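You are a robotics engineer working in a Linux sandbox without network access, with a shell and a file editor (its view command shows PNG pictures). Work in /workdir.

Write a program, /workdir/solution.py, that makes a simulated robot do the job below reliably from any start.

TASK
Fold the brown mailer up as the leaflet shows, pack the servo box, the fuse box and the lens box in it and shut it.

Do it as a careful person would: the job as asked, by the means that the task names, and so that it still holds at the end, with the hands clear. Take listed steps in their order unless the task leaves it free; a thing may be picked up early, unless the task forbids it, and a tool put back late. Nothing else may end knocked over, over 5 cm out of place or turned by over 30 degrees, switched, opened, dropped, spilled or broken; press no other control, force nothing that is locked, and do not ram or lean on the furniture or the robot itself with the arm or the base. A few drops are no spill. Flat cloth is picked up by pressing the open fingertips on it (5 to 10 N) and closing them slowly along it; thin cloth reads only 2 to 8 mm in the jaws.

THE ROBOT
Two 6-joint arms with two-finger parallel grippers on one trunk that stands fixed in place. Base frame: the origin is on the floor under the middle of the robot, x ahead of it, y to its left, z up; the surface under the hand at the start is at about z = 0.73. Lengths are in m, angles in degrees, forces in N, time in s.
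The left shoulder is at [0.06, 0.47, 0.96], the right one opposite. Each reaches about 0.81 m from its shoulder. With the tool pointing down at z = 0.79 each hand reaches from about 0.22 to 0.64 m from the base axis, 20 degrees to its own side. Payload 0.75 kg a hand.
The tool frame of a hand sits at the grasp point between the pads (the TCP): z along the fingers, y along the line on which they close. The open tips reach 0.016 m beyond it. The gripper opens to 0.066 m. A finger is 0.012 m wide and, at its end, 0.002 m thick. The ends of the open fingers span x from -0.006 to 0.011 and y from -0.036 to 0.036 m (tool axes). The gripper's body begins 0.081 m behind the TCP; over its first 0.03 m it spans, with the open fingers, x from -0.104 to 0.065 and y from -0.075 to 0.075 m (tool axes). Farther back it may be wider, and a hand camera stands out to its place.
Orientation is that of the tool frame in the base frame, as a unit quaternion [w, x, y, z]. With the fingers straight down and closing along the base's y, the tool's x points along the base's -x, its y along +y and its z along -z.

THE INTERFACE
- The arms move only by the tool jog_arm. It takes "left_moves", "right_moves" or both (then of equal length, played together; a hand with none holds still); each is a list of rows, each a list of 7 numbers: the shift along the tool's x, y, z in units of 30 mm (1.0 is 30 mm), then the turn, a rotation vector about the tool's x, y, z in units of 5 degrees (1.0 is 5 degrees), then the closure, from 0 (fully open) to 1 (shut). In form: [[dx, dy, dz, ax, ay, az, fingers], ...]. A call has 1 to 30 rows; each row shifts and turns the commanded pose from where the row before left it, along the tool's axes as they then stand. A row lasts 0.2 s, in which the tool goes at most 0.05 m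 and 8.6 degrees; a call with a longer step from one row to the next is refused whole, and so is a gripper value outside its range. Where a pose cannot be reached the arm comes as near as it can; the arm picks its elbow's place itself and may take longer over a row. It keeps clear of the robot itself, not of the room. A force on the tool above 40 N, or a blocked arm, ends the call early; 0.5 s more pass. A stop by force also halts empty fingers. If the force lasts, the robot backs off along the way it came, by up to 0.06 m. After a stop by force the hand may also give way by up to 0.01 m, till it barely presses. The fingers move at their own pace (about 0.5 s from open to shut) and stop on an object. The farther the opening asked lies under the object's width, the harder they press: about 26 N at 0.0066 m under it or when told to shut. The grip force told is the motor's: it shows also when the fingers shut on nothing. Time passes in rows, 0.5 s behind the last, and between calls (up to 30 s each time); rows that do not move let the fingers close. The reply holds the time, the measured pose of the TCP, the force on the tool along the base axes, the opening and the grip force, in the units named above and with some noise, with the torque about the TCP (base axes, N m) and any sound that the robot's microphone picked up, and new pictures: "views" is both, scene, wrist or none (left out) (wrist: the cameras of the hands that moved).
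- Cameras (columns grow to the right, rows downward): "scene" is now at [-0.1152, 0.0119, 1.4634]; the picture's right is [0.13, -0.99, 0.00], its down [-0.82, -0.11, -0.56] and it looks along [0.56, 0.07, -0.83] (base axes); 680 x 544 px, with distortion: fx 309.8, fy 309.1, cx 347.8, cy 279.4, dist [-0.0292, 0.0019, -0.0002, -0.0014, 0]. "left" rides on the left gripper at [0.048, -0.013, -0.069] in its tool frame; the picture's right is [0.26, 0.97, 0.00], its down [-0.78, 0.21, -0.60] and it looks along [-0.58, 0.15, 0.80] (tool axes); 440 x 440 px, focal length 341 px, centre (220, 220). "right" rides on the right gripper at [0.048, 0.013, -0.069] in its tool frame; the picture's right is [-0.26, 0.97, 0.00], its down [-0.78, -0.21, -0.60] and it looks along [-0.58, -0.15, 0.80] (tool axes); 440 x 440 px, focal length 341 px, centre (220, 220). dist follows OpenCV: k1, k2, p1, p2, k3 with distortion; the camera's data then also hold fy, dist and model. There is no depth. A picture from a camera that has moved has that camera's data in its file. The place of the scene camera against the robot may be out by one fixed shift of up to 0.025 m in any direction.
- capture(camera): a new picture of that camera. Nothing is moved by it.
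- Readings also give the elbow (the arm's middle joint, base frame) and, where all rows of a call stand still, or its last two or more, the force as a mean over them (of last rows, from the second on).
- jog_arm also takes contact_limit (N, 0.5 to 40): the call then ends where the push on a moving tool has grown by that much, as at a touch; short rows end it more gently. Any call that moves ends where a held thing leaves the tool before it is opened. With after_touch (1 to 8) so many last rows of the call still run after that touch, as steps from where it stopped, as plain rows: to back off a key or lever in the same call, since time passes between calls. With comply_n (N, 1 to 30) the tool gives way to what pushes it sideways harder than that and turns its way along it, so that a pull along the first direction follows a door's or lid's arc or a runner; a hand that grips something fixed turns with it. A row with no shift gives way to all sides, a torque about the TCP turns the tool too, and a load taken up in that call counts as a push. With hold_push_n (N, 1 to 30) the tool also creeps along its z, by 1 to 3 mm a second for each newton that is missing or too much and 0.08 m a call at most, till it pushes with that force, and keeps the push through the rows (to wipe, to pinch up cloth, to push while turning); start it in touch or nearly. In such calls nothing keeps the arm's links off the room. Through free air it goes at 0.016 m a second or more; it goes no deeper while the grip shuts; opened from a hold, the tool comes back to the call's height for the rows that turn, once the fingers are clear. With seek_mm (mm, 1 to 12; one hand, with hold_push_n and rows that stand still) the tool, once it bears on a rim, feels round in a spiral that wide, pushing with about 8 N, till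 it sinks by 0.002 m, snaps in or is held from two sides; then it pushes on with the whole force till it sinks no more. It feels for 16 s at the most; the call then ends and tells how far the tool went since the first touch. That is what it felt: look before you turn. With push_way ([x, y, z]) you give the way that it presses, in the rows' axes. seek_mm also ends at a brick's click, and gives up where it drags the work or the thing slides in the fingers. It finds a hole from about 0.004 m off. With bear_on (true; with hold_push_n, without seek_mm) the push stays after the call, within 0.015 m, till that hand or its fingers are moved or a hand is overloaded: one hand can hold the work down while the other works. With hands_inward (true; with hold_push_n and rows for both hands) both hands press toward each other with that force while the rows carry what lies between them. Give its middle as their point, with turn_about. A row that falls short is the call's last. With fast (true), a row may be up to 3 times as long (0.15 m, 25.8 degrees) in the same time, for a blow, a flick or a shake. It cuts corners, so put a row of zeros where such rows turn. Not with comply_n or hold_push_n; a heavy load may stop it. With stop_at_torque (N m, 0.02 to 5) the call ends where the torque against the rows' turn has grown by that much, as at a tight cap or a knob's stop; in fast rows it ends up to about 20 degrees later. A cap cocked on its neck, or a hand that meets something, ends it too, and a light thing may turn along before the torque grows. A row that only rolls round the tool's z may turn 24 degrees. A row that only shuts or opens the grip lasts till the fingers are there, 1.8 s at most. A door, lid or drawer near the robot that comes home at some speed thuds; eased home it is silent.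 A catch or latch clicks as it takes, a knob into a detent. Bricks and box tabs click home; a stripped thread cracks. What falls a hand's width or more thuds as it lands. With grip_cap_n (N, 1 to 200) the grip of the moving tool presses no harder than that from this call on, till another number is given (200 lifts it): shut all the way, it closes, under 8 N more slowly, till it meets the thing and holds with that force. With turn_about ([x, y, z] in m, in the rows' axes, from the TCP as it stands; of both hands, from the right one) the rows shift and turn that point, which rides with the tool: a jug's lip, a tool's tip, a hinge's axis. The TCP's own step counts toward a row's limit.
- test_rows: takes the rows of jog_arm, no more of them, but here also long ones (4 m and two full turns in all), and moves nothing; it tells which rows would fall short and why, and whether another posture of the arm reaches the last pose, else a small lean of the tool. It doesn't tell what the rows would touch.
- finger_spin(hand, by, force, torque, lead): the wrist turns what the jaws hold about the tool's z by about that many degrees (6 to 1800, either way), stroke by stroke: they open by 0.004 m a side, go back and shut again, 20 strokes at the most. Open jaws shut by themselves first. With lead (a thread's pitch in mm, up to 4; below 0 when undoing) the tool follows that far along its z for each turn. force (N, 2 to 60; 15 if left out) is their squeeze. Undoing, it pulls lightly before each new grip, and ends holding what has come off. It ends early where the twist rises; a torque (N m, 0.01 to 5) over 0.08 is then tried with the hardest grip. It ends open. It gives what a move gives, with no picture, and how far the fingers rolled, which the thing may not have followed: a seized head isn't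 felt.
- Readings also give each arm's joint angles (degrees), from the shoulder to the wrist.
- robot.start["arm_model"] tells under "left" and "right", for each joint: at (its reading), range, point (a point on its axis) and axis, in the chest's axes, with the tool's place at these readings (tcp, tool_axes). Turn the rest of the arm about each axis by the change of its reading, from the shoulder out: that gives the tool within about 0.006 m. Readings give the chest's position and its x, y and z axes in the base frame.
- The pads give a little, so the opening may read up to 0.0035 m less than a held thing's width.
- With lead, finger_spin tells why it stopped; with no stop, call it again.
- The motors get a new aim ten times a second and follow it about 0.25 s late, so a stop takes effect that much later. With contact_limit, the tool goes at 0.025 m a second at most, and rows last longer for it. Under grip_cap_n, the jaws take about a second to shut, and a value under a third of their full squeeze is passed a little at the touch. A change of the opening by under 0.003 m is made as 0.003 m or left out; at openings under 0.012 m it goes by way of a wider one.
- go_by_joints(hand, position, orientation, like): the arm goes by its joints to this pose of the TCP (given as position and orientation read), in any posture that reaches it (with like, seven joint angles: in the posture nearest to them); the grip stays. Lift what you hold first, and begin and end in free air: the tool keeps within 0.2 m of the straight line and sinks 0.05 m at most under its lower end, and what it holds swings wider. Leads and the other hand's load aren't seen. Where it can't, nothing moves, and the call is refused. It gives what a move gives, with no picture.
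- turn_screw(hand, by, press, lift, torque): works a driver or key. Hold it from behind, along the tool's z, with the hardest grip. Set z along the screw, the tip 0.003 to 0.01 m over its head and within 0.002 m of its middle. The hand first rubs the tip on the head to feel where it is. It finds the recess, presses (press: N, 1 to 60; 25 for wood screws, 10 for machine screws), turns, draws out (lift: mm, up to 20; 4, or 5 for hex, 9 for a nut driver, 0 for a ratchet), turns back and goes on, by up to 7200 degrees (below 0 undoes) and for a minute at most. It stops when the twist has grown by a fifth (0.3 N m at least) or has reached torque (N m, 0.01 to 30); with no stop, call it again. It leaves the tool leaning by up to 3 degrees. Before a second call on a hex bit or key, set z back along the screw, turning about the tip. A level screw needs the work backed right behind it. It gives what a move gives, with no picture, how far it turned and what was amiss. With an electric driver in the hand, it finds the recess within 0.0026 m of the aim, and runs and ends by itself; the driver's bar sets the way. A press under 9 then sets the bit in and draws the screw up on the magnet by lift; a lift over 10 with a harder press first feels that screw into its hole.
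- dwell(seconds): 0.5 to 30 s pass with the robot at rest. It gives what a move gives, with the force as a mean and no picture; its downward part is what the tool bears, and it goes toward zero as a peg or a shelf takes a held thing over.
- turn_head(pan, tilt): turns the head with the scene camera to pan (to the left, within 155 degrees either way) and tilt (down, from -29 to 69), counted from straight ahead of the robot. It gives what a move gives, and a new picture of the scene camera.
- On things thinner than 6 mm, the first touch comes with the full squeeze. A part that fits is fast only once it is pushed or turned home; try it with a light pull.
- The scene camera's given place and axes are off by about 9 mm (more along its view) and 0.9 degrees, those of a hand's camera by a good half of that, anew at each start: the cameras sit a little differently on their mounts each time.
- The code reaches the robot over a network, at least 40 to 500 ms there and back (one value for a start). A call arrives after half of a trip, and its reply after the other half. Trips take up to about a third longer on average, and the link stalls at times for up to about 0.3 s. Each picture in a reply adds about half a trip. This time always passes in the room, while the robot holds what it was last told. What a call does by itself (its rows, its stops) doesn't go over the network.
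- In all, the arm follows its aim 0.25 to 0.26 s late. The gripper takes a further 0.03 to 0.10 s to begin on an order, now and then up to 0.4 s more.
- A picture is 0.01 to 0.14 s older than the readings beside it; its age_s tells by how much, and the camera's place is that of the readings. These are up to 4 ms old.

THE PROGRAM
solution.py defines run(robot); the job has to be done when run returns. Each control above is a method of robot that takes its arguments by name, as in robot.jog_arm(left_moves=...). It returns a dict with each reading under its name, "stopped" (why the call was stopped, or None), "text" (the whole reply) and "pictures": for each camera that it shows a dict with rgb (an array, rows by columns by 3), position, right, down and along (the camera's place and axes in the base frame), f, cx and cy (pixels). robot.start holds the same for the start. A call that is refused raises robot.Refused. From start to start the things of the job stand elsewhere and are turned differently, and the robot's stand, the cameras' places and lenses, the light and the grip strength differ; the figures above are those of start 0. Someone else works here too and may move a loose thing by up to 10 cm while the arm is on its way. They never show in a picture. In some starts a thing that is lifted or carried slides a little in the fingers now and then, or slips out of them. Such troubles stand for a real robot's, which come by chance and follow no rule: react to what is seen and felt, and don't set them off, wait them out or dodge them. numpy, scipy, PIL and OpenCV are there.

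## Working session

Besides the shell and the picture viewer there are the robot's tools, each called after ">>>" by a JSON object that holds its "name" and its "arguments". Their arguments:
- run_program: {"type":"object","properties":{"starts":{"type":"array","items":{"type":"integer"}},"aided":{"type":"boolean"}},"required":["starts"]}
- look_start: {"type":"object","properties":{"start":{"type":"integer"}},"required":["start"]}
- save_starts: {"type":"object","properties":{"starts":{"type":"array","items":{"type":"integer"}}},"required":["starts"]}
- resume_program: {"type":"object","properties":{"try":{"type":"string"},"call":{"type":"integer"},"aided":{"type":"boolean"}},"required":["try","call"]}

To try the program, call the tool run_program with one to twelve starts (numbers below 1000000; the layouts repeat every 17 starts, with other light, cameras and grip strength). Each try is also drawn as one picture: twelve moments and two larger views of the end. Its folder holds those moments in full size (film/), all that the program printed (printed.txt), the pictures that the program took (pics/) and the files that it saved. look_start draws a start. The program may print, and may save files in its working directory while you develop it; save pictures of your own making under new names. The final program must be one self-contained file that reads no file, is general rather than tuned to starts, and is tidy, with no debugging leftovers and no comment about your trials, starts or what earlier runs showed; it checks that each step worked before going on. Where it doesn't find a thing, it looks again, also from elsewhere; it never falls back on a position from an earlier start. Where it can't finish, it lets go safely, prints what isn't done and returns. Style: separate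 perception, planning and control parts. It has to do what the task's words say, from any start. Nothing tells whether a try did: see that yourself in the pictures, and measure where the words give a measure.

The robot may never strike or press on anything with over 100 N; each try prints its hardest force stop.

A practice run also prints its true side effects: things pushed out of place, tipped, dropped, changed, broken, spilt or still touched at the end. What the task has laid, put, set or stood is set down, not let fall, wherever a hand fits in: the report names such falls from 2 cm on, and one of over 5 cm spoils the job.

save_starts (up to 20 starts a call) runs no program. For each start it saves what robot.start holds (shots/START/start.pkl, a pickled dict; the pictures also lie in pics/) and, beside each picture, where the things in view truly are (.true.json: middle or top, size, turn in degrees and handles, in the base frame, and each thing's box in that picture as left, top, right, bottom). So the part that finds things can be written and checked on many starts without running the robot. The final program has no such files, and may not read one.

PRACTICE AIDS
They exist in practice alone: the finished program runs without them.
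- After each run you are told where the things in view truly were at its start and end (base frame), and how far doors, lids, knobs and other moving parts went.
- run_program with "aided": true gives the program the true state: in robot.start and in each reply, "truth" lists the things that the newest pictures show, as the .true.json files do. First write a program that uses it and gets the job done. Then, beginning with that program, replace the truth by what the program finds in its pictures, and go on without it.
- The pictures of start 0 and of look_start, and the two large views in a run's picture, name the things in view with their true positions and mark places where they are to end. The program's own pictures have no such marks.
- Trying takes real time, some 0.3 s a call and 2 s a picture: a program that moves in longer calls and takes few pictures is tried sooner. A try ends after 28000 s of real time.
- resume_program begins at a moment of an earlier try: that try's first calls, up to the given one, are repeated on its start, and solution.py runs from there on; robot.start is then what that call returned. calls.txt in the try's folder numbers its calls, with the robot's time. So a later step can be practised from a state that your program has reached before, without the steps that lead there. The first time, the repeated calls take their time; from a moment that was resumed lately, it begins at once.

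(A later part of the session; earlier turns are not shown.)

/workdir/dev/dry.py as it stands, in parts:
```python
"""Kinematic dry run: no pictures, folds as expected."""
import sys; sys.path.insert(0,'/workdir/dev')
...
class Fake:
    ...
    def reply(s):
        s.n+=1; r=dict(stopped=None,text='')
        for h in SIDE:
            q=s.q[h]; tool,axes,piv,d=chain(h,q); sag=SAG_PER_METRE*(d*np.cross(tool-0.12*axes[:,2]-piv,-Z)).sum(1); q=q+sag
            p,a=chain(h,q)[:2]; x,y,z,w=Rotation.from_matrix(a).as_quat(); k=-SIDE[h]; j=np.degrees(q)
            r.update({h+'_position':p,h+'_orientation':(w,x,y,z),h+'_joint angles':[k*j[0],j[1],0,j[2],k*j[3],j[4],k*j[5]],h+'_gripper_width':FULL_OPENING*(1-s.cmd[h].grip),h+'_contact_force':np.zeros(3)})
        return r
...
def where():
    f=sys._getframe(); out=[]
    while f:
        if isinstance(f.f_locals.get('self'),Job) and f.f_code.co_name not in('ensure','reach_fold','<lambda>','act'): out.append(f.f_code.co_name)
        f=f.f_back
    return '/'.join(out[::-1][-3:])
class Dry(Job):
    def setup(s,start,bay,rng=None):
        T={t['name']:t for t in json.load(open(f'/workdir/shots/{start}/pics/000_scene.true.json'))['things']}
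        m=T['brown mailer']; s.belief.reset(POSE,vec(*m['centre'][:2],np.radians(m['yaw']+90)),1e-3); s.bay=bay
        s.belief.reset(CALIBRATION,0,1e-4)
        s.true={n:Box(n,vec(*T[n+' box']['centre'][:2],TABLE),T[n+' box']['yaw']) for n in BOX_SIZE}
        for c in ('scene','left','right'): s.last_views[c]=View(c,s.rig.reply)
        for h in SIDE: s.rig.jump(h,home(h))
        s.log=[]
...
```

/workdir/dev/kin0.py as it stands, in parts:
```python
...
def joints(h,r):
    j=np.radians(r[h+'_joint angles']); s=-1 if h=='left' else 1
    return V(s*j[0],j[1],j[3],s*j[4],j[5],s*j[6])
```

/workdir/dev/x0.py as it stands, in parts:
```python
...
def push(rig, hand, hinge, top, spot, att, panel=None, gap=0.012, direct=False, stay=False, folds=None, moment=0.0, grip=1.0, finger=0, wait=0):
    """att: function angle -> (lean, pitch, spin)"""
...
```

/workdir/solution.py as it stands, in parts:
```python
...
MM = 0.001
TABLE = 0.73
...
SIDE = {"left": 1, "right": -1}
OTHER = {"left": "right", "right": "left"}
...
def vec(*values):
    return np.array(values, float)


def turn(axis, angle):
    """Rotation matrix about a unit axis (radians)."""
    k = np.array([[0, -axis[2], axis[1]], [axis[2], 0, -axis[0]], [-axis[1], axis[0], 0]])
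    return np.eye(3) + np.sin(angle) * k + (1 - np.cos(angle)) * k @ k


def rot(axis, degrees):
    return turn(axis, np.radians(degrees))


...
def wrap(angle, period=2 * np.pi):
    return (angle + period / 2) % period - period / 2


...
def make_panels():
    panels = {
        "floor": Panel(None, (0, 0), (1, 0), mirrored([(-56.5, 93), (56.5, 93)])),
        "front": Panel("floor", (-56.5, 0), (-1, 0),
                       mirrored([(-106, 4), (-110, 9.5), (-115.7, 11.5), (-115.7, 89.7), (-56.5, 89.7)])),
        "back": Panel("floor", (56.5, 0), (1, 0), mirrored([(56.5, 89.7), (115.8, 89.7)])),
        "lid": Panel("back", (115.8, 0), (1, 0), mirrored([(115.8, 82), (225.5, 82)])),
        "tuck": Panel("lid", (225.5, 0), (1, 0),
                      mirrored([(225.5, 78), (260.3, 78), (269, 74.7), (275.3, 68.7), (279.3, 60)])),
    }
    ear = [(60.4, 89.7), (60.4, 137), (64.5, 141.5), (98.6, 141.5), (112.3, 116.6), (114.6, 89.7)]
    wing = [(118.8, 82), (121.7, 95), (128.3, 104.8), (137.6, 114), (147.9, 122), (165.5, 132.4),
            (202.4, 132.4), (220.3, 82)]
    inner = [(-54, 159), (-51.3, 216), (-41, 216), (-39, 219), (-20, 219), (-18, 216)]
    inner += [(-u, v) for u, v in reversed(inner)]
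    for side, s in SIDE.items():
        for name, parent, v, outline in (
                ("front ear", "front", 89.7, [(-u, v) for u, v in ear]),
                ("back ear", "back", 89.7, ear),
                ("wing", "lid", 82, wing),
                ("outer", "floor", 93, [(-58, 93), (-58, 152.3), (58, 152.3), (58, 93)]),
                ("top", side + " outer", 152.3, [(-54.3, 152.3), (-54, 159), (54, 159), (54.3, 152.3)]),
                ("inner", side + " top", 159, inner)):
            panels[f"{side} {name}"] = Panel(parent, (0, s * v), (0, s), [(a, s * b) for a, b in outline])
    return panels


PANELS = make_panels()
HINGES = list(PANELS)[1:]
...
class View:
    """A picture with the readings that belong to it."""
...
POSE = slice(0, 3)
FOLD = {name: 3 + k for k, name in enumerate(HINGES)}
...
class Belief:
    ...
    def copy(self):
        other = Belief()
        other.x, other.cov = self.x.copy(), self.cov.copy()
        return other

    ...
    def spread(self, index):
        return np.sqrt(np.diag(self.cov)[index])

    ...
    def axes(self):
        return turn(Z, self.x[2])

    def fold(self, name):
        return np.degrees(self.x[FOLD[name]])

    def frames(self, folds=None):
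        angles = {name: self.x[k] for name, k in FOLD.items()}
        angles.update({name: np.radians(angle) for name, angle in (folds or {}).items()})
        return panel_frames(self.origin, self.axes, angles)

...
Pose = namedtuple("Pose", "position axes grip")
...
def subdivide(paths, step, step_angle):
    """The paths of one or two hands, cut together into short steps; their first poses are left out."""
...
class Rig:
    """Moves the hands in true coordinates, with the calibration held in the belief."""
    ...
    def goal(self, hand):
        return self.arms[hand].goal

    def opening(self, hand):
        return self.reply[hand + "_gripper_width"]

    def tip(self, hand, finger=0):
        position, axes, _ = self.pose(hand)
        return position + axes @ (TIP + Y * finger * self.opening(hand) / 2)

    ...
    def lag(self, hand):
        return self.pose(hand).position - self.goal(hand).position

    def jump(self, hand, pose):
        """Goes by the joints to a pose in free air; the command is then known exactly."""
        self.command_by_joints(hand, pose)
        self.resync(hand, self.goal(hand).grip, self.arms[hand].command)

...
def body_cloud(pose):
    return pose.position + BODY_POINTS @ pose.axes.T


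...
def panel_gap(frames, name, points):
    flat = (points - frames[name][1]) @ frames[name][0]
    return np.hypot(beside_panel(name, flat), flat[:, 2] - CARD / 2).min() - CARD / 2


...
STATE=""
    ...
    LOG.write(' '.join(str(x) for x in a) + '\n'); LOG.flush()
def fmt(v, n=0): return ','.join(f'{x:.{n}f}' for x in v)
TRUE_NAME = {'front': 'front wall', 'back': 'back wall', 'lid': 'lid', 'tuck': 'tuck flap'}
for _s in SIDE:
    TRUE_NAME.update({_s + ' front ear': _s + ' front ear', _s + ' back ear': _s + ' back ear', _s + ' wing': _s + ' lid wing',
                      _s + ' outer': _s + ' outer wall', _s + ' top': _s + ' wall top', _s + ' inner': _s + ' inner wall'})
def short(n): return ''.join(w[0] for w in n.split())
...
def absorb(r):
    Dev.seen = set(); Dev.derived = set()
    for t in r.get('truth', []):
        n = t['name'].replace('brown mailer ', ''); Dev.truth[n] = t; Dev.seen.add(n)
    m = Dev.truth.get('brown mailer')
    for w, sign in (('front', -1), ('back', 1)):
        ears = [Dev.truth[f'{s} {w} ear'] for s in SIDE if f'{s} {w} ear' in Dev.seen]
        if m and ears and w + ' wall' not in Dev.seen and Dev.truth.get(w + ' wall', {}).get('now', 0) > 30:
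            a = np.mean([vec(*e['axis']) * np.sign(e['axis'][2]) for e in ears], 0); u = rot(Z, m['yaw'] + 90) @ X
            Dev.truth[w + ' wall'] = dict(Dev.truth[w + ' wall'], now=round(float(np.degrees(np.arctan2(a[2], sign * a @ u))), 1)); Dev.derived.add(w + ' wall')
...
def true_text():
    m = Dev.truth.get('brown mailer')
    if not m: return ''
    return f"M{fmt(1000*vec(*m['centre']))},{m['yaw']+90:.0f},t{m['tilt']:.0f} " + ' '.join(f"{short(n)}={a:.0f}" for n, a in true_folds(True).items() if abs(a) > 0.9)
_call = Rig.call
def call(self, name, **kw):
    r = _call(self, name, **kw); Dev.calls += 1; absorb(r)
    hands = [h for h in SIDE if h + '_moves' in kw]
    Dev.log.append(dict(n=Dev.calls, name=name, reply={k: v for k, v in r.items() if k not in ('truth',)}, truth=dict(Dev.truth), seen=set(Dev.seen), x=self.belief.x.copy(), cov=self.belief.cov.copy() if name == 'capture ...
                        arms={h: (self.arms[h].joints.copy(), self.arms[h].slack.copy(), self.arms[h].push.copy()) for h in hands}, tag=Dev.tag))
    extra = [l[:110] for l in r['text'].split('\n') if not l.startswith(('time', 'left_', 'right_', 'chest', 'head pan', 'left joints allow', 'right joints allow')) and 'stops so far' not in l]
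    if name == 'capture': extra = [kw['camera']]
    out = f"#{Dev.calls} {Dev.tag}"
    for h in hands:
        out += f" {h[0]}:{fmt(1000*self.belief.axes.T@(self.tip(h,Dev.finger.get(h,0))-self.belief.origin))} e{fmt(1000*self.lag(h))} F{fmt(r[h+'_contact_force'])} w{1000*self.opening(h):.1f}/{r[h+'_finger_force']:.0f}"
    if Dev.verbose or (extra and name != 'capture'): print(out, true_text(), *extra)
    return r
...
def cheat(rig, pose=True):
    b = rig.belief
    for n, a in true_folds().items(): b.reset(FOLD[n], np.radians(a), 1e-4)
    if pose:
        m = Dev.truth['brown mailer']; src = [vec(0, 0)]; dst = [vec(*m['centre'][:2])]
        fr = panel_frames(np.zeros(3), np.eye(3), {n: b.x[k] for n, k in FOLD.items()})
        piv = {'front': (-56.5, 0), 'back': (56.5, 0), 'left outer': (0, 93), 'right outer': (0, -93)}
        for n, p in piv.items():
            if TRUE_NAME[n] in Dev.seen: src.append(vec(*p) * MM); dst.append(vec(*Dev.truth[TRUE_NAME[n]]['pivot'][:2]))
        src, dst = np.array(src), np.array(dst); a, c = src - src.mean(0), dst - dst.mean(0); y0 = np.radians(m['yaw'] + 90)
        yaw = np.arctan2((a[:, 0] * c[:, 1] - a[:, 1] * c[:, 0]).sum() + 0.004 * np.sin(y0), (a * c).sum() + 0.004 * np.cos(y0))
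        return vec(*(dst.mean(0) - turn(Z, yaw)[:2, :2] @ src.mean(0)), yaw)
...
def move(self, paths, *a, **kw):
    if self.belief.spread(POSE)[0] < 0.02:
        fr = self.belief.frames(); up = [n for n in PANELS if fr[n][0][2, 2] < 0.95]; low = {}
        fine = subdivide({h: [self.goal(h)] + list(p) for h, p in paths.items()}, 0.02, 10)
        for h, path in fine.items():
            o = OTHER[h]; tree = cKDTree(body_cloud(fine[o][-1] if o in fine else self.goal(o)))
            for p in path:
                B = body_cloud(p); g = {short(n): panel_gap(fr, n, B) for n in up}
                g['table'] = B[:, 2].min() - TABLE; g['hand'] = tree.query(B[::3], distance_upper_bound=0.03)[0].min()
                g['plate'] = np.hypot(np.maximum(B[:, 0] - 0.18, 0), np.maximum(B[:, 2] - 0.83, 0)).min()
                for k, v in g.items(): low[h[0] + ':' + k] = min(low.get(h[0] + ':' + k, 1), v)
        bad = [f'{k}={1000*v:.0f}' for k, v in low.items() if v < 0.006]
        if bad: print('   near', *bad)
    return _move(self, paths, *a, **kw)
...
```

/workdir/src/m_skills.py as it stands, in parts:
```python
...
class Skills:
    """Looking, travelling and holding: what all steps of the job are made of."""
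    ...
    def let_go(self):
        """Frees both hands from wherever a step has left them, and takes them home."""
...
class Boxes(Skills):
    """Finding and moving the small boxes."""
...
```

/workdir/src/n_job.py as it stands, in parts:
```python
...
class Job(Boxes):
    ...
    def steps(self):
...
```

```bash
cd /workdir; cp dev/hook.py dev/hook_old.py; cat > dev/hook.py <<'EOF'

import pickle, base64, zlib, sys, time as _time, traceback
np.set_printoptions(precision=1, suppress=True, linewidth=200)
LOG = open('log.txt', 'w')
_print = print
def print(*a):
    LOG.write(' '.join(str(x) for x in a) + '\n'); LOG.flush()
def fmt(v, n=0): return ','.join(f'{x:.{n}f}' for x in v)
TRUE_NAME = {'front': 'front wall', 'back': 'back wall', 'lid': 'lid', 'tuck': 'tuck flap'}
for _s in SIDE:
    TRUE_NAME.update({_s + ' front ear': _s + ' front ear', _s + ' back ear': _s + ' back ear', _s + ' wing': _s + ' lid wing',
                      _s + ' outer': _s + ' outer wall', _s + ' top': _s + ' wall top', _s + ' inner': _s + ' inner wall'})
def short(n): return ''.join(w[0] for w in n.split())
class Dev:
    calls = 0; truth = {}; seen = set(); derived = set(); log = []; step = 0; job = None
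def absorb(r):
    Dev.seen = set(); Dev.derived = set()
    for t in r.get('truth', []):
        n = t['name'].replace('brown mailer ', ''); Dev.truth[n] = t; Dev.seen.add(n)
    m = Dev.truth.get('brown mailer')
    for w, sign in (('front', -1), ('back', 1)):
        ears = [Dev.truth[f'{s} {w} ear'] for s in SIDE if f'{s} {w} ear' in Dev.seen]
        if m and ears and w + ' wall' not in Dev.seen and Dev.truth.get(w + ' wall', {}).get('now', 0) > 30:
            a = np.mean([vec(*e['axis']) * np.sign(e['axis'][2]) for e in ears], 0); u = rot(Z, m['yaw'] + 90) @ X
            Dev.truth[w + ' wall'] = dict(Dev.truth[w + ' wall'], now=round(float(np.degrees(np.arctan2(a[2], sign * a @ u))), 1)); Dev.derived.add(w + ' wall')
def true_folds(seen=False): return {n: Dev.truth[t]['now'] for n, t in TRUE_NAME.items() if t in Dev.truth and (not seen or t in Dev.seen | Dev.derived)}
def true_text():
    m = Dev.truth.get('brown mailer')
    if not m: return ''
    return f"M{fmt(1000*vec(*m['centre'][:2]))},{wrap(m['yaw']+90, 360):.0f}" + (f",t{m['tilt']:.0f} " if m['tilt'] > 0.9 else ' ') + ' '.join(f"{short(n)}={a:.0f}" for n, a in true_folds(True).items() if abs(a) > 1.9)
SKIP = {'call', 'play', 'follow', 'move', 'go', 'view', 'act', '<lambda>', 'ensure', 'reach_fold', '<listcomp>', 'run', '<module>', 'logged_look', 'checked_ensure', 'logged_move', 'shift', 'command_by_joints', 'main', 'logged_sight'}
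def tag():
    names, f = [], sys._getframe(1)
    while f:
        if f.f_code.co_filename == tag.__code__.co_filename and f.f_code.co_name not in SKIP: names.append(f.f_code.co_name)
        f = f.f_back
    return '/'.join(names[::-1][1:][-3:])
_call = Rig.call
def call(self, name, **kw):
    r = _call(self, name, **kw); Dev.calls += 1; absorb(r)
    hands = [h for h in SIDE if h + '_moves' in kw]
    Dev.log.append(dict(n=Dev.calls, name=name, reply={k: (v if k != 'pictures' else {c: {a: b for a, b in p.items() if a != 'rgb'} for c, p in v.items()}) for k, v in r.items() if k not in ('truth',)}, truth=dict(Dev.truth), seen=set(Dev.seen), x=self.belief.x.copy(), cov=self.belief.cov.copy() if name == 'capture' else None,
                        arms={h: (self.arms[h].joints.copy(), self.arms[h].slack.copy(), self.arms[h].push.copy()) for h in hands}, tag=tag()))
    extra = [l[:110] for l in r['text'].split('\n') if not l.startswith(('time', 'left_', 'right_', 'chest', 'head pan', 'left joints allow', 'right joints allow')) and 'stops so far' not in l]
    if name == 'capture': Dev.pictures.append((kw['camera'], true_folds(True))); return r
    out = f"#{Dev.calls} {tag()}"
    for h in hands:
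        out += f" {h[0]}:{fmt(1000*self.belief.axes.T@(self.tip(h)-self.belief.origin))} e{fmt(1000*self.lag(h))} F{fmt(r[h+'_contact_force'])} w{1000*self.opening(h):.1f}/{r[h+'_finger_force']:.0f}"
    print(out, '|', true_text(), *(['!!'] + extra if extra and name == 'jog_arm' else []))
    return r
Rig.call = call
Dev.pictures = []
def true_pose(b):
    m = Dev.truth['brown mailer']; src = [vec(0, 0)]; dst = [vec(*m['centre'][:2])]
    piv = {'front': (-56.5, 0), 'back': (56.5, 0), 'left outer': (0, 93), 'right outer': (0, -93)}
    for n, p in piv.items():
        if TRUE_NAME[n] in Dev.seen: src.append(vec(*p) * MM); dst.append(vec(*Dev.truth[TRUE_NAME[n]]['pivot'][:2]))
    src, dst = np.array(src), np.array(dst); a, c = src - src.mean(0), dst - dst.mean(0); y0 = np.radians(m['yaw'] + 90)
    yaw = np.arctan2((a[:, 0] * c[:, 1] - a[:, 1] * c[:, 0]).sum() + 0.004 * np.sin(y0), (a * c).sum() + 0.004 * np.cos(y0))
    return vec(*(dst.mean(0) - turn(Z, yaw)[:2, :2] @ src.mean(0)), yaw)
_look = Skills.look
def logged_look(self, *hands, **kw):
    Dev.pictures = []; t = _time.process_time(); _look(self, *hands, **kw); b = self.belief
    seen = {}
    for _, folds in Dev.pictures: seen.update(folds)
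    text = ''
    if 'brown mailer' in Dev.truth:
        d = b.x[POSE] - true_pose(b); text = f"dP{fmt(1000*d[:2],1)},{np.degrees(wrap(d[2])):.1f} "
    for n in HINGES:
        true = seen.get(n); s = np.degrees(b.spread(FOLD[n]))
        if true is not None and abs(b.fold(n) - true) > 2.5: text += f"{short(n)}={b.fold(n):.0f}~{s:.0f}({true:.0f})! "
        elif s > 3: text += f"{short(n)}={b.fold(n):.0f}~{s:.0f} "
    print(f"#{Dev.calls} LOOK {tag()} {','.join(hands)} {_time.process_time()-t:.1f}s {text}")
Skills.look = logged_look
_sight = Boxes.sight_box
def logged_sight(self, hand, name, near):
    ok = _sight(self, hand, name, near); t = next((t for n, t in Dev.truth.items() if n.startswith(name)), None); text = ''
    if ok: box = self.boxes[name]; text = f"{fmt(1000*box.place[:2])},{box.yaw:.0f}"
    if t: text += f" true {fmt(1000*vec(*t['centre']))},{t['yaw']:.0f}" + (f" tilt {t['tilt']:.0f}" if t.get('tilt', 0) > 1 else '')
    print(f"#{Dev.calls} SIGHT {tag()} {hand} {name} {ok} {text}")
    return ok
Boxes.sight_box = logged_sight
def checkpoint(job, name):
    rig = job.rig
    arms = {h: dict(a.__dict__, goal=tuple(a.goal), command=tuple(a.command)) for h, a in rig.arms.items()}
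    views = {c: dict(v.__dict__, rgb=v.rgb.shape, smooth=None) for c, v in job.last_views.items()}
    extra = {k: v for k, v in job.__dict__.items() if k not in ('rig', 'belief', 'bay', 'boxes', 'last_views')}
    pickle.dump(dict(calls=Dev.calls, step=Dev.step, truth=Dev.truth, belief=rig.belief.__dict__, arms=arms, clicks=rig.clicks, views=views, extra=extra,
                     bay=job.bay and tuple(job.bay), boxes={n: tuple(b) for n, b in job.boxes.items()}), open(f'state_{Dev.calls}.pkl', 'wb'))
    print(f"== {Dev.calls} t={rig.reply['time']:.0f} {name}", true_text())
_ensure = Skills.ensure
def checked_ensure(self, aim, done, act, *a, **kw):
    def main():
        checkpoint(self, aim); act()
    return _ensure(self, aim, done, main, *a, **kw)
Skills.ensure = checked_ensure
def begin(robot):
    job = Job(robot); rig = job.rig
    if STATE:
        s = pickle.loads(zlib.decompress(base64.b64decode(STATE)))
        Dev.calls, Dev.truth, Dev.step, rig.clicks = s['calls'], s['truth'], s['step'], s['clicks']; rig.belief.__dict__.update(s['belief']); job.__dict__.update(s['extra'])
        for h, a in s['arms'].items(): rig.arms[h].__dict__.update(a, goal=Pose(*a['goal']), command=Pose(*a['command']))
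        job.bay = s['bay'] and Bay(*s['bay']); job.boxes = {n: Box(*b) for n, b in s['boxes'].items()}
        for c, v in s['views'].items():
            job.last_views[c] = View.__new__(View); job.last_views[c].__dict__.update(v, rgb=np.zeros(v['rgb'], np.uint8))
    absorb(robot.start)
    return job
def run(robot):
    job = Dev.job = begin(robot); steps = job.steps(); result = 'DONE'
    try:
        for Dev.step in range(Dev.step, min(UPTO, len(steps))):
            checkpoint(job, 'STEP ' + steps[Dev.step][0]); steps[Dev.step][1]()
        Dev.step += 1; checkpoint(job, 'END')
        if UPTO >= len(steps): job.let_go()
    except Failure as failure:
        result = f'STOPPED in {steps[min(Dev.step, len(steps) - 1)][0]}: {failure}'
    except Exception:
        print(traceback.format_exc()); result = 'CRASH'
    print('RESULT', result, f"t={job.rig.reply['time']:.0f} cpu={_time.process_time():.0f}", true_text()); _print(result)
    pickle.dump(Dev.log, open('log.pkl', 'wb'))
    robot.turn_head(pan=150, tilt=-25)
_move = Rig.move
def logged_move(self, paths, *a, **kw):
    if self.belief.spread(POSE)[0] < 0.02 and NEAR:
        fr = self.belief.frames(); up = [n for n in PANELS if fr[n][0][2, 2] < 0.95]; low = {}
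        fine = subdivide({h: [self.goal(h)] + list(p) for h, p in paths.items()}, 0.02, 10)
        for h, path in fine.items():
            o = OTHER[h]; tree = cKDTree(body_cloud(fine[o][-1] if o in fine else self.goal(o)))
            for p in path:
                B = body_cloud(p); g = {short(n): panel_gap(fr, n, B) for n in up}
                g['table'] = B[:, 2].min() - TABLE; g['hand'] = tree.query(B[::3], distance_upper_bound=0.03)[0].min()
                g['plate'] = np.hypot(np.maximum(B[:, 0] - 0.18, 0), np.maximum(B[:, 2] - 0.83, 0)).min()
                for k, v in g.items(): low[h[0] + ':' + k] = min(low.get(h[0] + ':' + k, 1), v)
        bad = [f'{k}={1000*v:.0f}' for k, v in low.items() if v < 0.004]
        if bad: print('   near', *bad)
    return _move(self, paths, *a, **kw)
Rig.move = logged_move
NEAR = True
EOF
cat > dev/mk.py <<'EOF'
#!/usr/bin/env python3
"""mk.py [UPTO [run call]] | final: src (+ hook) -> solution.py"""
import sys,glob,zlib,base64,pickle,py_compile
src=''.join(open(f).read() for f in sorted(glob.glob('/workdir/src/[a-y]_*.py')))
if sys.argv[1:2]==['final']:
    open('/workdir/solution.py','w').write(src); py_compile.compile('/workdir/solution.py',doraise=True); sys.exit()
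state=''; upto=int(sys.argv[1]) if len(sys.argv)>1 else 99
if len(sys.argv)>2:
    d=sorted(glob.glob('/workdir/runs/'+sys.argv[2]+'*'))[0]; raw=open(f'{d}/state_{sys.argv[3]}.pkl','rb').read(); state=base64.b64encode(zlib.compress(raw)).decode()
    print('resume',d.split('/')[-1],'call',pickle.loads(raw)['calls'])
open('/workdir/solution.py','w').write(src+f'\nSTATE="{state}"\nUPTO={upto}\n'+open('/workdir/dev/hook.py').read())
py_compile.compile('/workdir/solution.py',doraise=True)
EOF
cat > dev/L <<'EOF'
#!/bin/bash
# L run [from [to [width]]]: log of a run
d=$(ls -d /workdir/runs/$1* | head -1)
awk -v a=${2:-0} -v b=${3:-99999} '/^#/{n=substr($1,2)+0} n>=a && n<=b' $d/log.txt | cut -c1-${4:-200}
EOF
cat > dev/S <<'EOF'
#!/bin/bash
# S run...: summary of runs
for r in "$@"; do d=$(ls -d /workdir/runs/$r* | head -1); echo "--- $(basename $d)"; grep -E '^(==|While|RESULT|Traceback|[A-Za-z]*Error)' $d/log.txt | cut -c1-${W:-170}; done
EOF
chmod +x dev/S dev/L; ls runs | tail -3; cat dev/dry.py; python3 dev/mk.py
```

```text
077_start6
077_start7
077_start8
"""Kinematic dry run: no pictures, folds as expected."""
import sys; sys.path.insert(0,'/workdir/dev')
from lib import *
import lib
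NS=Job.__init__.__globals__
BAYS={}; QUICK='-q' in sys.argv; sys.argv=[a for a in sys.argv if a!='-q']
class Refused(Exception): pass
class Fake:
    Refused=Refused
    def __init__(s,start):
        s.start=pickle.load(open(f'/workdir/shots/{start}/start.pkl','rb')); s.n=0; s.t=0
        s.cmd={h:Pose(*read_pose(s.start,h),0.0) for h in SIDE}; s.q={h:read_joints(s.start,h) for h in SIDE}; s.width={h:None for h in SIDE}
    def reply(s):
        s.n+=1; r=dict(stopped=None,text='')
        for h in SIDE:
            q=s.q[h]; tool,axes,piv,d=chain(h,q); sag=SAG_PER_METRE*(d*np.cross(tool-0.12*axes[:,2]-piv,-Z)).sum(1); q=q+sag
            p,a=chain(h,q)[:2]; x,y,z,w=Rotation.from_matrix(a).as_quat(); k=-SIDE[h]; j=np.degrees(q)
            r.update({h+'_position':p,h+'_orientation':(w,x,y,z),h+'_joint angles':[k*j[0],j[1],0,j[2],k*j[3],j[4],k*j[5]],h+'_gripper_width':FULL_OPENING*(1-s.cmd[h].grip),h+'_contact_force':np.zeros(3)})
        return r
    def jog_arm(s,**kw):
        for h in SIDE:
            for row in kw.get(h+'_moves',[]):
                c=s.cmd[h]; s.cmd[h]=Pose(c.position+c.axes@vec(*row[:3])*0.03,c.axes@from_rotvec(np.radians(vec(*row[3:6])*5)),row[6]); s.t+=0.2
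                q=inverse_kinematics(h,*s.cmd[h][:2],s.q[h])
                if q is None: raise Failure('OUT OF REACH')
                if np.abs(q-s.q[h]).max()>np.radians(25) or np.any(np.abs(q)>np.radians([175,105,165,178,128,178])): print('   joints',h,where(),np.degrees(q).round(),np.degrees(np.abs(q-s.q[h]).max()).round())
                s.q[h]=q
        s.t+=0.7; return s.reply()
    def go_by_joints(s,hand,position,orientation,**kw):
        w,x,y,z=orientation; s.cmd[hand]=Pose(vec(*position),Rotation.from_quat([x,y,z,w]).as_matrix(),s.cmd[hand].grip); s.q[hand]=upright_joints(hand,*s.cmd[hand][:2]); return s.reply()
    def dwell(s,seconds): s.t+=seconds; return s.reply()
def where():
    f=sys._getframe(); out=[]
    while f:
        if isinstance(f.f_locals.get('self'),Job) and f.f_code.co_name not in('ensure','reach_fold','<lambda>','act'): out.append(f.f_code.co_name)
        f=f.f_back
    return '/'.join(out[::-1][-3:])
class Dry(Job):
    def setup(s,start,bay,rng=None):
        T={t['name']:t for t in json.load(open(f'/workdir/shots/{start}/pics/000_scene.true.json'))['things']}
        m=T['brown mailer']; s.belief.reset(POSE,vec(*m['centre'][:2],np.radians(m['yaw']+90)),1e-3); s.bay=bay
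        s.belief.reset(CALIBRATION,0,1e-4)
        s.true={n:Box(n,vec(*T[n+' box']['centre'][:2],TABLE),T[n+' box']['yaw']) for n in BOX_SIZE}
        for c in ('scene','left','right'): s.last_views[c]=View(c,s.rig.reply)
        for h in SIDE: s.rig.jump(h,home(h))
        s.log=[]
    def get_bearings(s): s.calibrate(CALIBRATION_VIEWS)
    def look(s,*h,slip=0):
        for k in FOLD.values(): s.belief.reset(k,s.belief.x[k],0.01 if s.belief.x[k] else 1e-4)
        s.belief.reset(POSE,s.belief.x[POSE],1e-3)
    def find_box(s,name):
        if not s.inspect(name,s.true[name].place): raise Failure('cannot inspect '+name)
    def sight_box(s,hand,name,near): s.boxes[name]=s.true[name]; return True
    def check_boxes(s,names): [s.box(n) for n in names]
    def measure(s,hand,hinges,slip=0):
        if QUICK: s.look()
        else: super().measure(hand,hinges)
    def holds(s,h,w): return True
    def transfer(s,name,grasp,target,inside=False):
        print(f'   {"pack" if inside else "PARK"} {name} {tuple(grasp)} {s.boxes[name].place[:2].round(3)} -> {target.place[:2].round(3)} {target.yaw%180:.0f}')
        old=s.pick; 
        def pick(n,g):
            ok=old(n,g); s.true[name]=target; return ok
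        s.pick=pick
        try: super().transfer(name,grasp,target,inside)
        finally: del s.pick
def main(start,upto=99):
    r=Fake(start); j=Dry(r); j.setup(start,Bay(*BAYS[start],[])); t=time.time(); print('start',start,np.round(j.bay[:3],3),j.lead)
    for name,step in j.steps()[:upto]:
        try: step()
        except Failure as f: print('  FAILED',name,f); break
    print(f'  calls {r.n} sim {r.t:.0f}s cpu {time.time()-t:.0f}s')
if __name__=='__main__':
    BAYS.update(pickle.load(open('/workdir/dev/bays.pkl','rb')))
    upto=int(sys.argv[1])
    for s in sys.argv[2:]: main(int(s),upto)
```

>>> {"name": "run_program", "arguments": {"starts": [4,0,7], "aided": true}}

```text
start 4: the program ran to its end; ended at 669 s after 385 calls; force stops 0; side effects: none; picture: runs/078_start4/film.png
truly, at the start (base frame, m): brown mailer middle [0.306, 0.06, 0.731], turned -89.0 degrees; servo box middle [0.438, -0.231, 0.739], turned -18.0 degrees; brown mailer inside top [0.31, 0.06, 0.733], turned -89.0 degrees; fuse box middle [0.296, 0.344, 0.739], turned -11.0 degrees; lens box middle [0.403, 0.298, 0.739], turned 87.0 degrees; brown mailer right outer wall middle [0.307, -0.063, 0.731], turned to -0.0 degrees (shut 90.0, open 0.0); brown mailer right wall top middle [0.307, -0.096, 0.731], turned to 0.0 degrees (shut 90.0, open 0.0); brown mailer right back ear middle [0.392, -0.054, 0.731], turned to 0.0 degrees (shut 90.0, open 0.0); brown mailer right inner wall middle [0.308, -0.129, 0.731], turned to 0.0 degrees (shut 90.0, open 0.0); brown mailer left back ear middle [0.39, 0.175, 0.731], turned to 0.0 degrees (shut 90.0, open 0.0); brown mailer right front ear middle [0.222, -0.056, 0.731], turned to -0.0 degrees (shut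 90.0, open 0.0); brown mailer left inner wall middle [0.304, 0.248, 0.731], turned to 0.0 degrees (shut 90.0, open 0.0); brown mailer left wall top middle [0.305, 0.215, 0.731], turned to 0.0 degrees (shut 90.0, open 0.0); brown mailer right lid wing middle [0.478, -0.043, 0.731], turned to 0.0 degrees (shut 90.0, open 0.0); brown mailer back wall middle [0.392, 0.06, 0.731], turned to -0.0 degrees (shut 90.0, open 0.0); brown mailer left outer wall middle [0.305, 0.183, 0.731], turned to -0.0 degrees (shut 90.0, open 0.0)
truly, at the end (base frame, m): brown mailer middle [0.396, -0.005, 0.732], turned -96.0 degrees; servo box middle [0.478, -0.225, 0.739], turned -89.0 degrees; brown mailer right inner wall middle [0.376, -0.191, 0.741], turned to 18.6 degrees (shut 90.0, open 0.0); brown mailer left inner wall middle [0.416, 0.178, 0.745], turned to 27.8 degrees (shut 90.0, open 0.0); brown mailer right wall top middle [0.379, -0.16, 0.732], turned to 0.5 degrees (shut 90.0, open 0.0); brown mailer left front ear middle [0.325, 0.118, 0.735], turned to 0.5 degrees (shut 90.0, open 0.0); brown mailer right front ear middle [0.299, -0.11, 0.735], turned to 0.5 degrees (shut 90.0, open 0.0); brown mailer left wall top middle [0.413, 0.15, 0.732], turned to -0.1 degrees (shut 90.0, open 0.0); brown mailer right outer wall middle [0.382, -0.127, 0.731], turned to -0.0 degrees (shut 90.0, open 0.0); brown mailer right back ear middle [0.45, -0.127, 0.758], turned to -1.5 degrees (shut 90.0, open 0.0); brown mailer left outer wall middle [0.409, 0.117, 0.732], turned to 0.2 degrees (shut 90.0, open 0.0)
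truly, parts that move: brown mailer right outer wall turns from 90 (shut) to 0 (open) degrees: -0 at the start, -3.3 to 0.7 on the way, -0 at the end; brown mailer right wall top turns from 90 (shut) to 0 (open) degrees: 0 at the start, -3.8 to 6.6 on the way, 0.5 at the end; brown mailer right back ear turns from 90 (shut) to 0 (open) degrees: 0 at the start, -1.5 to 0.3 on the way, -1.5 at the end; brown mailer right inner wall turns from 90 (shut) to 0 (open) degrees: 0 at the start, 0 to 55 on the way, 18.6 at the end; brown mailer left back ear turns from 90 (shut) to 0 (open) degrees: 0 at the start, -0.2 to 0.3 on the way, -0.2 at the end; brown mailer right front ear turns from 90 (shut) to 0 (open) degrees: -0 at the start, -0 to 0.5 on the way, 0.5 at the end; brown mailer left inner wall turns from 90 (shut) to 0 (open) degrees: 0 at the start, 0 to 62 on the way, 27.8 at the end; brown mailer left wall top turns from 90 (shut) to 0 (open) degrees: 0 at the start, -0.8 to 5.7 on the way, -0.1 at the end
STOPPED in raise the front wall: could not fold the front part

start 0: the program ran to its end; ended at 2706 s after 1035 calls; force stops 0; side effects: none; picture: runs/078_start0/film.png
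truly, at the start (base frame, m): brown mailer middle [0.343, 0.106, 0.731], turned -91.0 degrees; servo box middle [0.516, -0.097, 0.739], turned -16.0 degrees; brown mailer inside top [0.347, 0.106, 0.733], turned -91.0 degrees; fuse box middle [0.496, 0.279, 0.739], turned 172.0 degrees; lens box middle [0.447, 0.362, 0.739], turned -115.0 degrees; brown mailer left inner wall middle [0.345, 0.294, 0.731], turned to 0.0 degrees (shut 90.0, open 0.0); brown mailer left wall top middle [0.345, 0.262, 0.731], turned to 0.0 degrees (shut 90.0, open 0.0); brown mailer left outer wall middle [0.344, 0.229, 0.731], turned to -0.0 degrees (shut 90.0, open 0.0); brown mailer left back ear middle [0.429, 0.22, 0.731], turned to 0.0 degrees (shut 90.0, open 0.0); brown mailer left front ear middle [0.26, 0.222, 0.731], turned to -0.0 degrees (shut 90.0, open 0.0); brown mailer left lid wing middle [0.515, 0.207, 0.731], turned to 0.0 degrees (shut 90.0, open 0.0); measuring glass middle [0.405, 0.48, 0.763], turned -70.0 degrees; brown mailer back wall middle [0.429, 0.105, 0.731], turned to -0.0 degrees (shut 90.0, open 0.0); brown mailer right front ear middle [0.256, -0.008, 0.731], turned to -0.0 degrees (shut 90.0, open 0.0); brown mailer right outer wall middle [0.341, -0.017, 0.731], turned to -0.0 degrees (shut 90.0, open 0.0); brown mailer right wall top middle [0.34, -0.05, 0.731], turned to 0.0 degrees (shut 90.0, open 0.0)
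truly, at the end (base frame, m): brown mailer middle [0.384, 0.038, 0.731], turned -78.0 degrees; servo box middle [0.577, -0.107, 0.739], turned -47.0 degrees; brown mailer inside top [0.388, 0.039, 0.733], turned -78.0 degrees; brown mailer left front ear middle [0.315, 0.117, 0.769], turned to 86.0 degrees (shut 90.0, open 0.0); brown mailer left back ear middle [0.408, 0.137, 0.767], turned to 84.3 degrees (shut 90.0, open 0.0); brown mailer left outer wall middle [0.358, 0.158, 0.732], turned to 0.2 degrees (shut 90.0, open 0.0); brown mailer left wall top middle [0.351, 0.19, 0.732], turned to -0.9 degrees (shut 90.0, open 0.0); brown mailer left inner wall middle [0.344, 0.221, 0.739], turned to 14.9 degrees (shut 90.0, open 0.0); brown mailer front wall middle [0.313, 0.022, 0.756], turned to 57.5 degrees (shut 90.0, open 0.0); brown mailer back wall middle [0.45, 0.052, 0.759], turned to 67.0 degrees (shut 90.0, open 0.0); brown mailer left lid wing middle [0.46, 0.16, 0.838], turned to 4.5 degrees (shut 90.0, open 0.0); brown mailer right inner wall middle [0.423, -0.145, 0.739], turned to 14.6 degrees (shut 90.0, open 0.0); brown mailer right wall top middle [0.417, -0.115, 0.732], turned to -0.1 degrees (shut 90.0, open 0.0); brown mailer lid middle [0.483, 0.059, 0.836], turned to -0.6 degrees (shut 90.0, open 0.0); brown mailer right front ear middle [0.348, -0.084, 0.762], turned to 30.2 degrees (shut 90.0, open 0.0); brown mailer right outer wall middle [0.41, -0.083, 0.732], turned to 0.0 degrees (shut 90.0, open 0.0)
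truly, parts that move: brown mailer left inner wall turns from 90 (shut) to 0 (open) degrees: 0 at the start, 0 to 44 on the way, 14.9 at the end; brown mailer left wall top turns from 90 (shut) to 0 (open) degrees: 0 at the start, -4.7 to 5.3 on the way, -0.9 at the end; brown mailer left outer wall turns from 90 (shut) to 0 (open) degrees: -0 at the start, -2.3 to 8.3 on the way, 0.2 at the end; brown mailer left back ear turns from 90 (shut) to 0 (open) degrees: 0 at the start, -0.3 to 143.1 on the way, 84.3 at the end; brown mailer left front ear turns from 90 (shut) to 0 (open) degrees: -0 at the start, -0 to 149.8 on the way, 86 at the end; brown mailer left lid wing turns from 90 (shut) to 0 (open) degrees: 0 at the start, -10.4 to 49.9 on the way, 4.5 at the end; brown mailer back wall turns from 90 (shut) to 0 (open) degrees: -0 at the start, -0.1 to 92.5 on the way, 67 at the end; brown mailer right front ear turns from 90 (shut) to 0 (open) degrees: -0 at the start, -0 to 65.4 on the way, 30.2 at the end
STOPPED in fold and lock the side walls: could not lock the right wall

start 7: the program ran to its end; ended at 321 s after 181 calls; force stops 0; side effects: none; picture: runs/078_start7/film.png
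truly, at the start (base frame, m): brown mailer middle [0.347, -0.014, 0.731], turned -53.0 degrees; servo box middle [0.503, -0.252, 0.739], turned 179.0 degrees; brown mailer inside top [0.35, -0.012, 0.733], turned -53.0 degrees; fuse box middle [0.31, 0.279, 0.739], turned 149.0 degrees; lens box middle [0.314, 0.212, 0.739], turned -167.0 degrees; brown mailer left back ear middle [0.346, 0.129, 0.731], turned to 0.0 degrees (shut 90.0, open 0.0); brown mailer left wall top middle [0.254, 0.111, 0.731], turned to 0.0 degrees (shut 90.0, open 0.0); brown mailer left outer wall middle [0.273, 0.085, 0.731], turned to -0.0 degrees (shut 90.0, open 0.0); brown mailer left inner wall middle [0.234, 0.137, 0.731], turned to 0.0 degrees (shut 90.0, open 0.0); brown mailer left lid wing middle [0.422, 0.172, 0.731], turned to 0.0 degrees (shut 90.0, open 0.0); brown mailer front wall middle [0.278, -0.065, 0.731], turned to 0.0 degrees (shut 90.0, open 0.0); brown mailer back wall middle [0.416, 0.038, 0.731], turned to -0.0 degrees (shut 90.0, open 0.0); measuring glass middle [0.405, 0.33, 0.763], turned -70.0 degrees; brown mailer left front ear middle [0.21, 0.027, 0.731], turned to -0.0 degrees (shut 90.0, open 0.0); brown mailer lid middle [0.483, 0.088, 0.731], turned to -0.0 degrees (shut 90.0, open 0.0); brown mailer right front ear middle [0.348, -0.157, 0.731], turned to -0.0 degrees (shut 90.0, open 0.0)
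truly, at the end (base frame, m): brown mailer middle [0.297, -0.09, 0.731], turned -71.0 degrees; servo box middle [0.522, -0.246, 0.739], turned -90.0 degrees; brown mailer right inner wall middle [0.359, -0.268, 0.732], turned to 0.0 degrees (shut 90.0, open 0.0); brown mailer right wall top middle [0.348, -0.238, 0.732], turned to -0.0 degrees (shut 90.0, open 0.0); brown mailer right outer wall middle [0.337, -0.207, 0.732], turned to 0.0 degrees (shut 90.0, open 0.0); brown mailer left back ear middle [0.34, 0.046, 0.732], turned to 0.3 degrees (shut 90.0, open 0.0); brown mailer left lid wing middle [0.425, 0.064, 0.732], turned to 0.3 degrees (shut 90.0, open 0.0); brown mailer left outer wall middle [0.257, 0.026, 0.732], turned to 0.1 degrees (shut 90.0, open 0.0); brown mailer back wall middle [0.379, -0.062, 0.731], turned to -0.0 degrees (shut 90.0, open 0.0)
truly, parts that move: brown mailer left back ear turns from 90 (shut) to 0 (open) degrees: 0 at the start, 0 to 0.3 on the way, 0.3 at the end; brown mailer left wall top turns from 90 (shut) to 0 (open) degrees: 0 at the start, 0 to 0 on the way, -0 at the end; brown mailer left outer wall turns from 90 (shut) to 0 (open) degrees: -0 at the start, -0 to 0.4 on the way, 0.1 at the end; brown mailer left inner wall turns from 90 (shut) to 0 (open) degrees: 0 at the start, 0 to 0 on the way, -0 at the end; brown mailer left lid wing turns from 90 (shut) to 0 (open) degrees: 0 at the start, 0 to 0.3 on the way, 0.3 at the end; brown mailer front wall turns from 90 (shut) to 0 (open) degrees: 0 at the start, 0 to 0 on the way, 0 at the end; brown mailer back wall turns from 90 (shut) to 0 (open) degrees: -0 at the start, -0.1 to 0.1 on the way, -0 at the end; brown mailer left front ear turns from 90 (shut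) to 0 (open) degrees: -0 at the start, -0 to -0 on the way, 0 at the end
STOPPED in lay the blank out within reach: could not tow the blank
```

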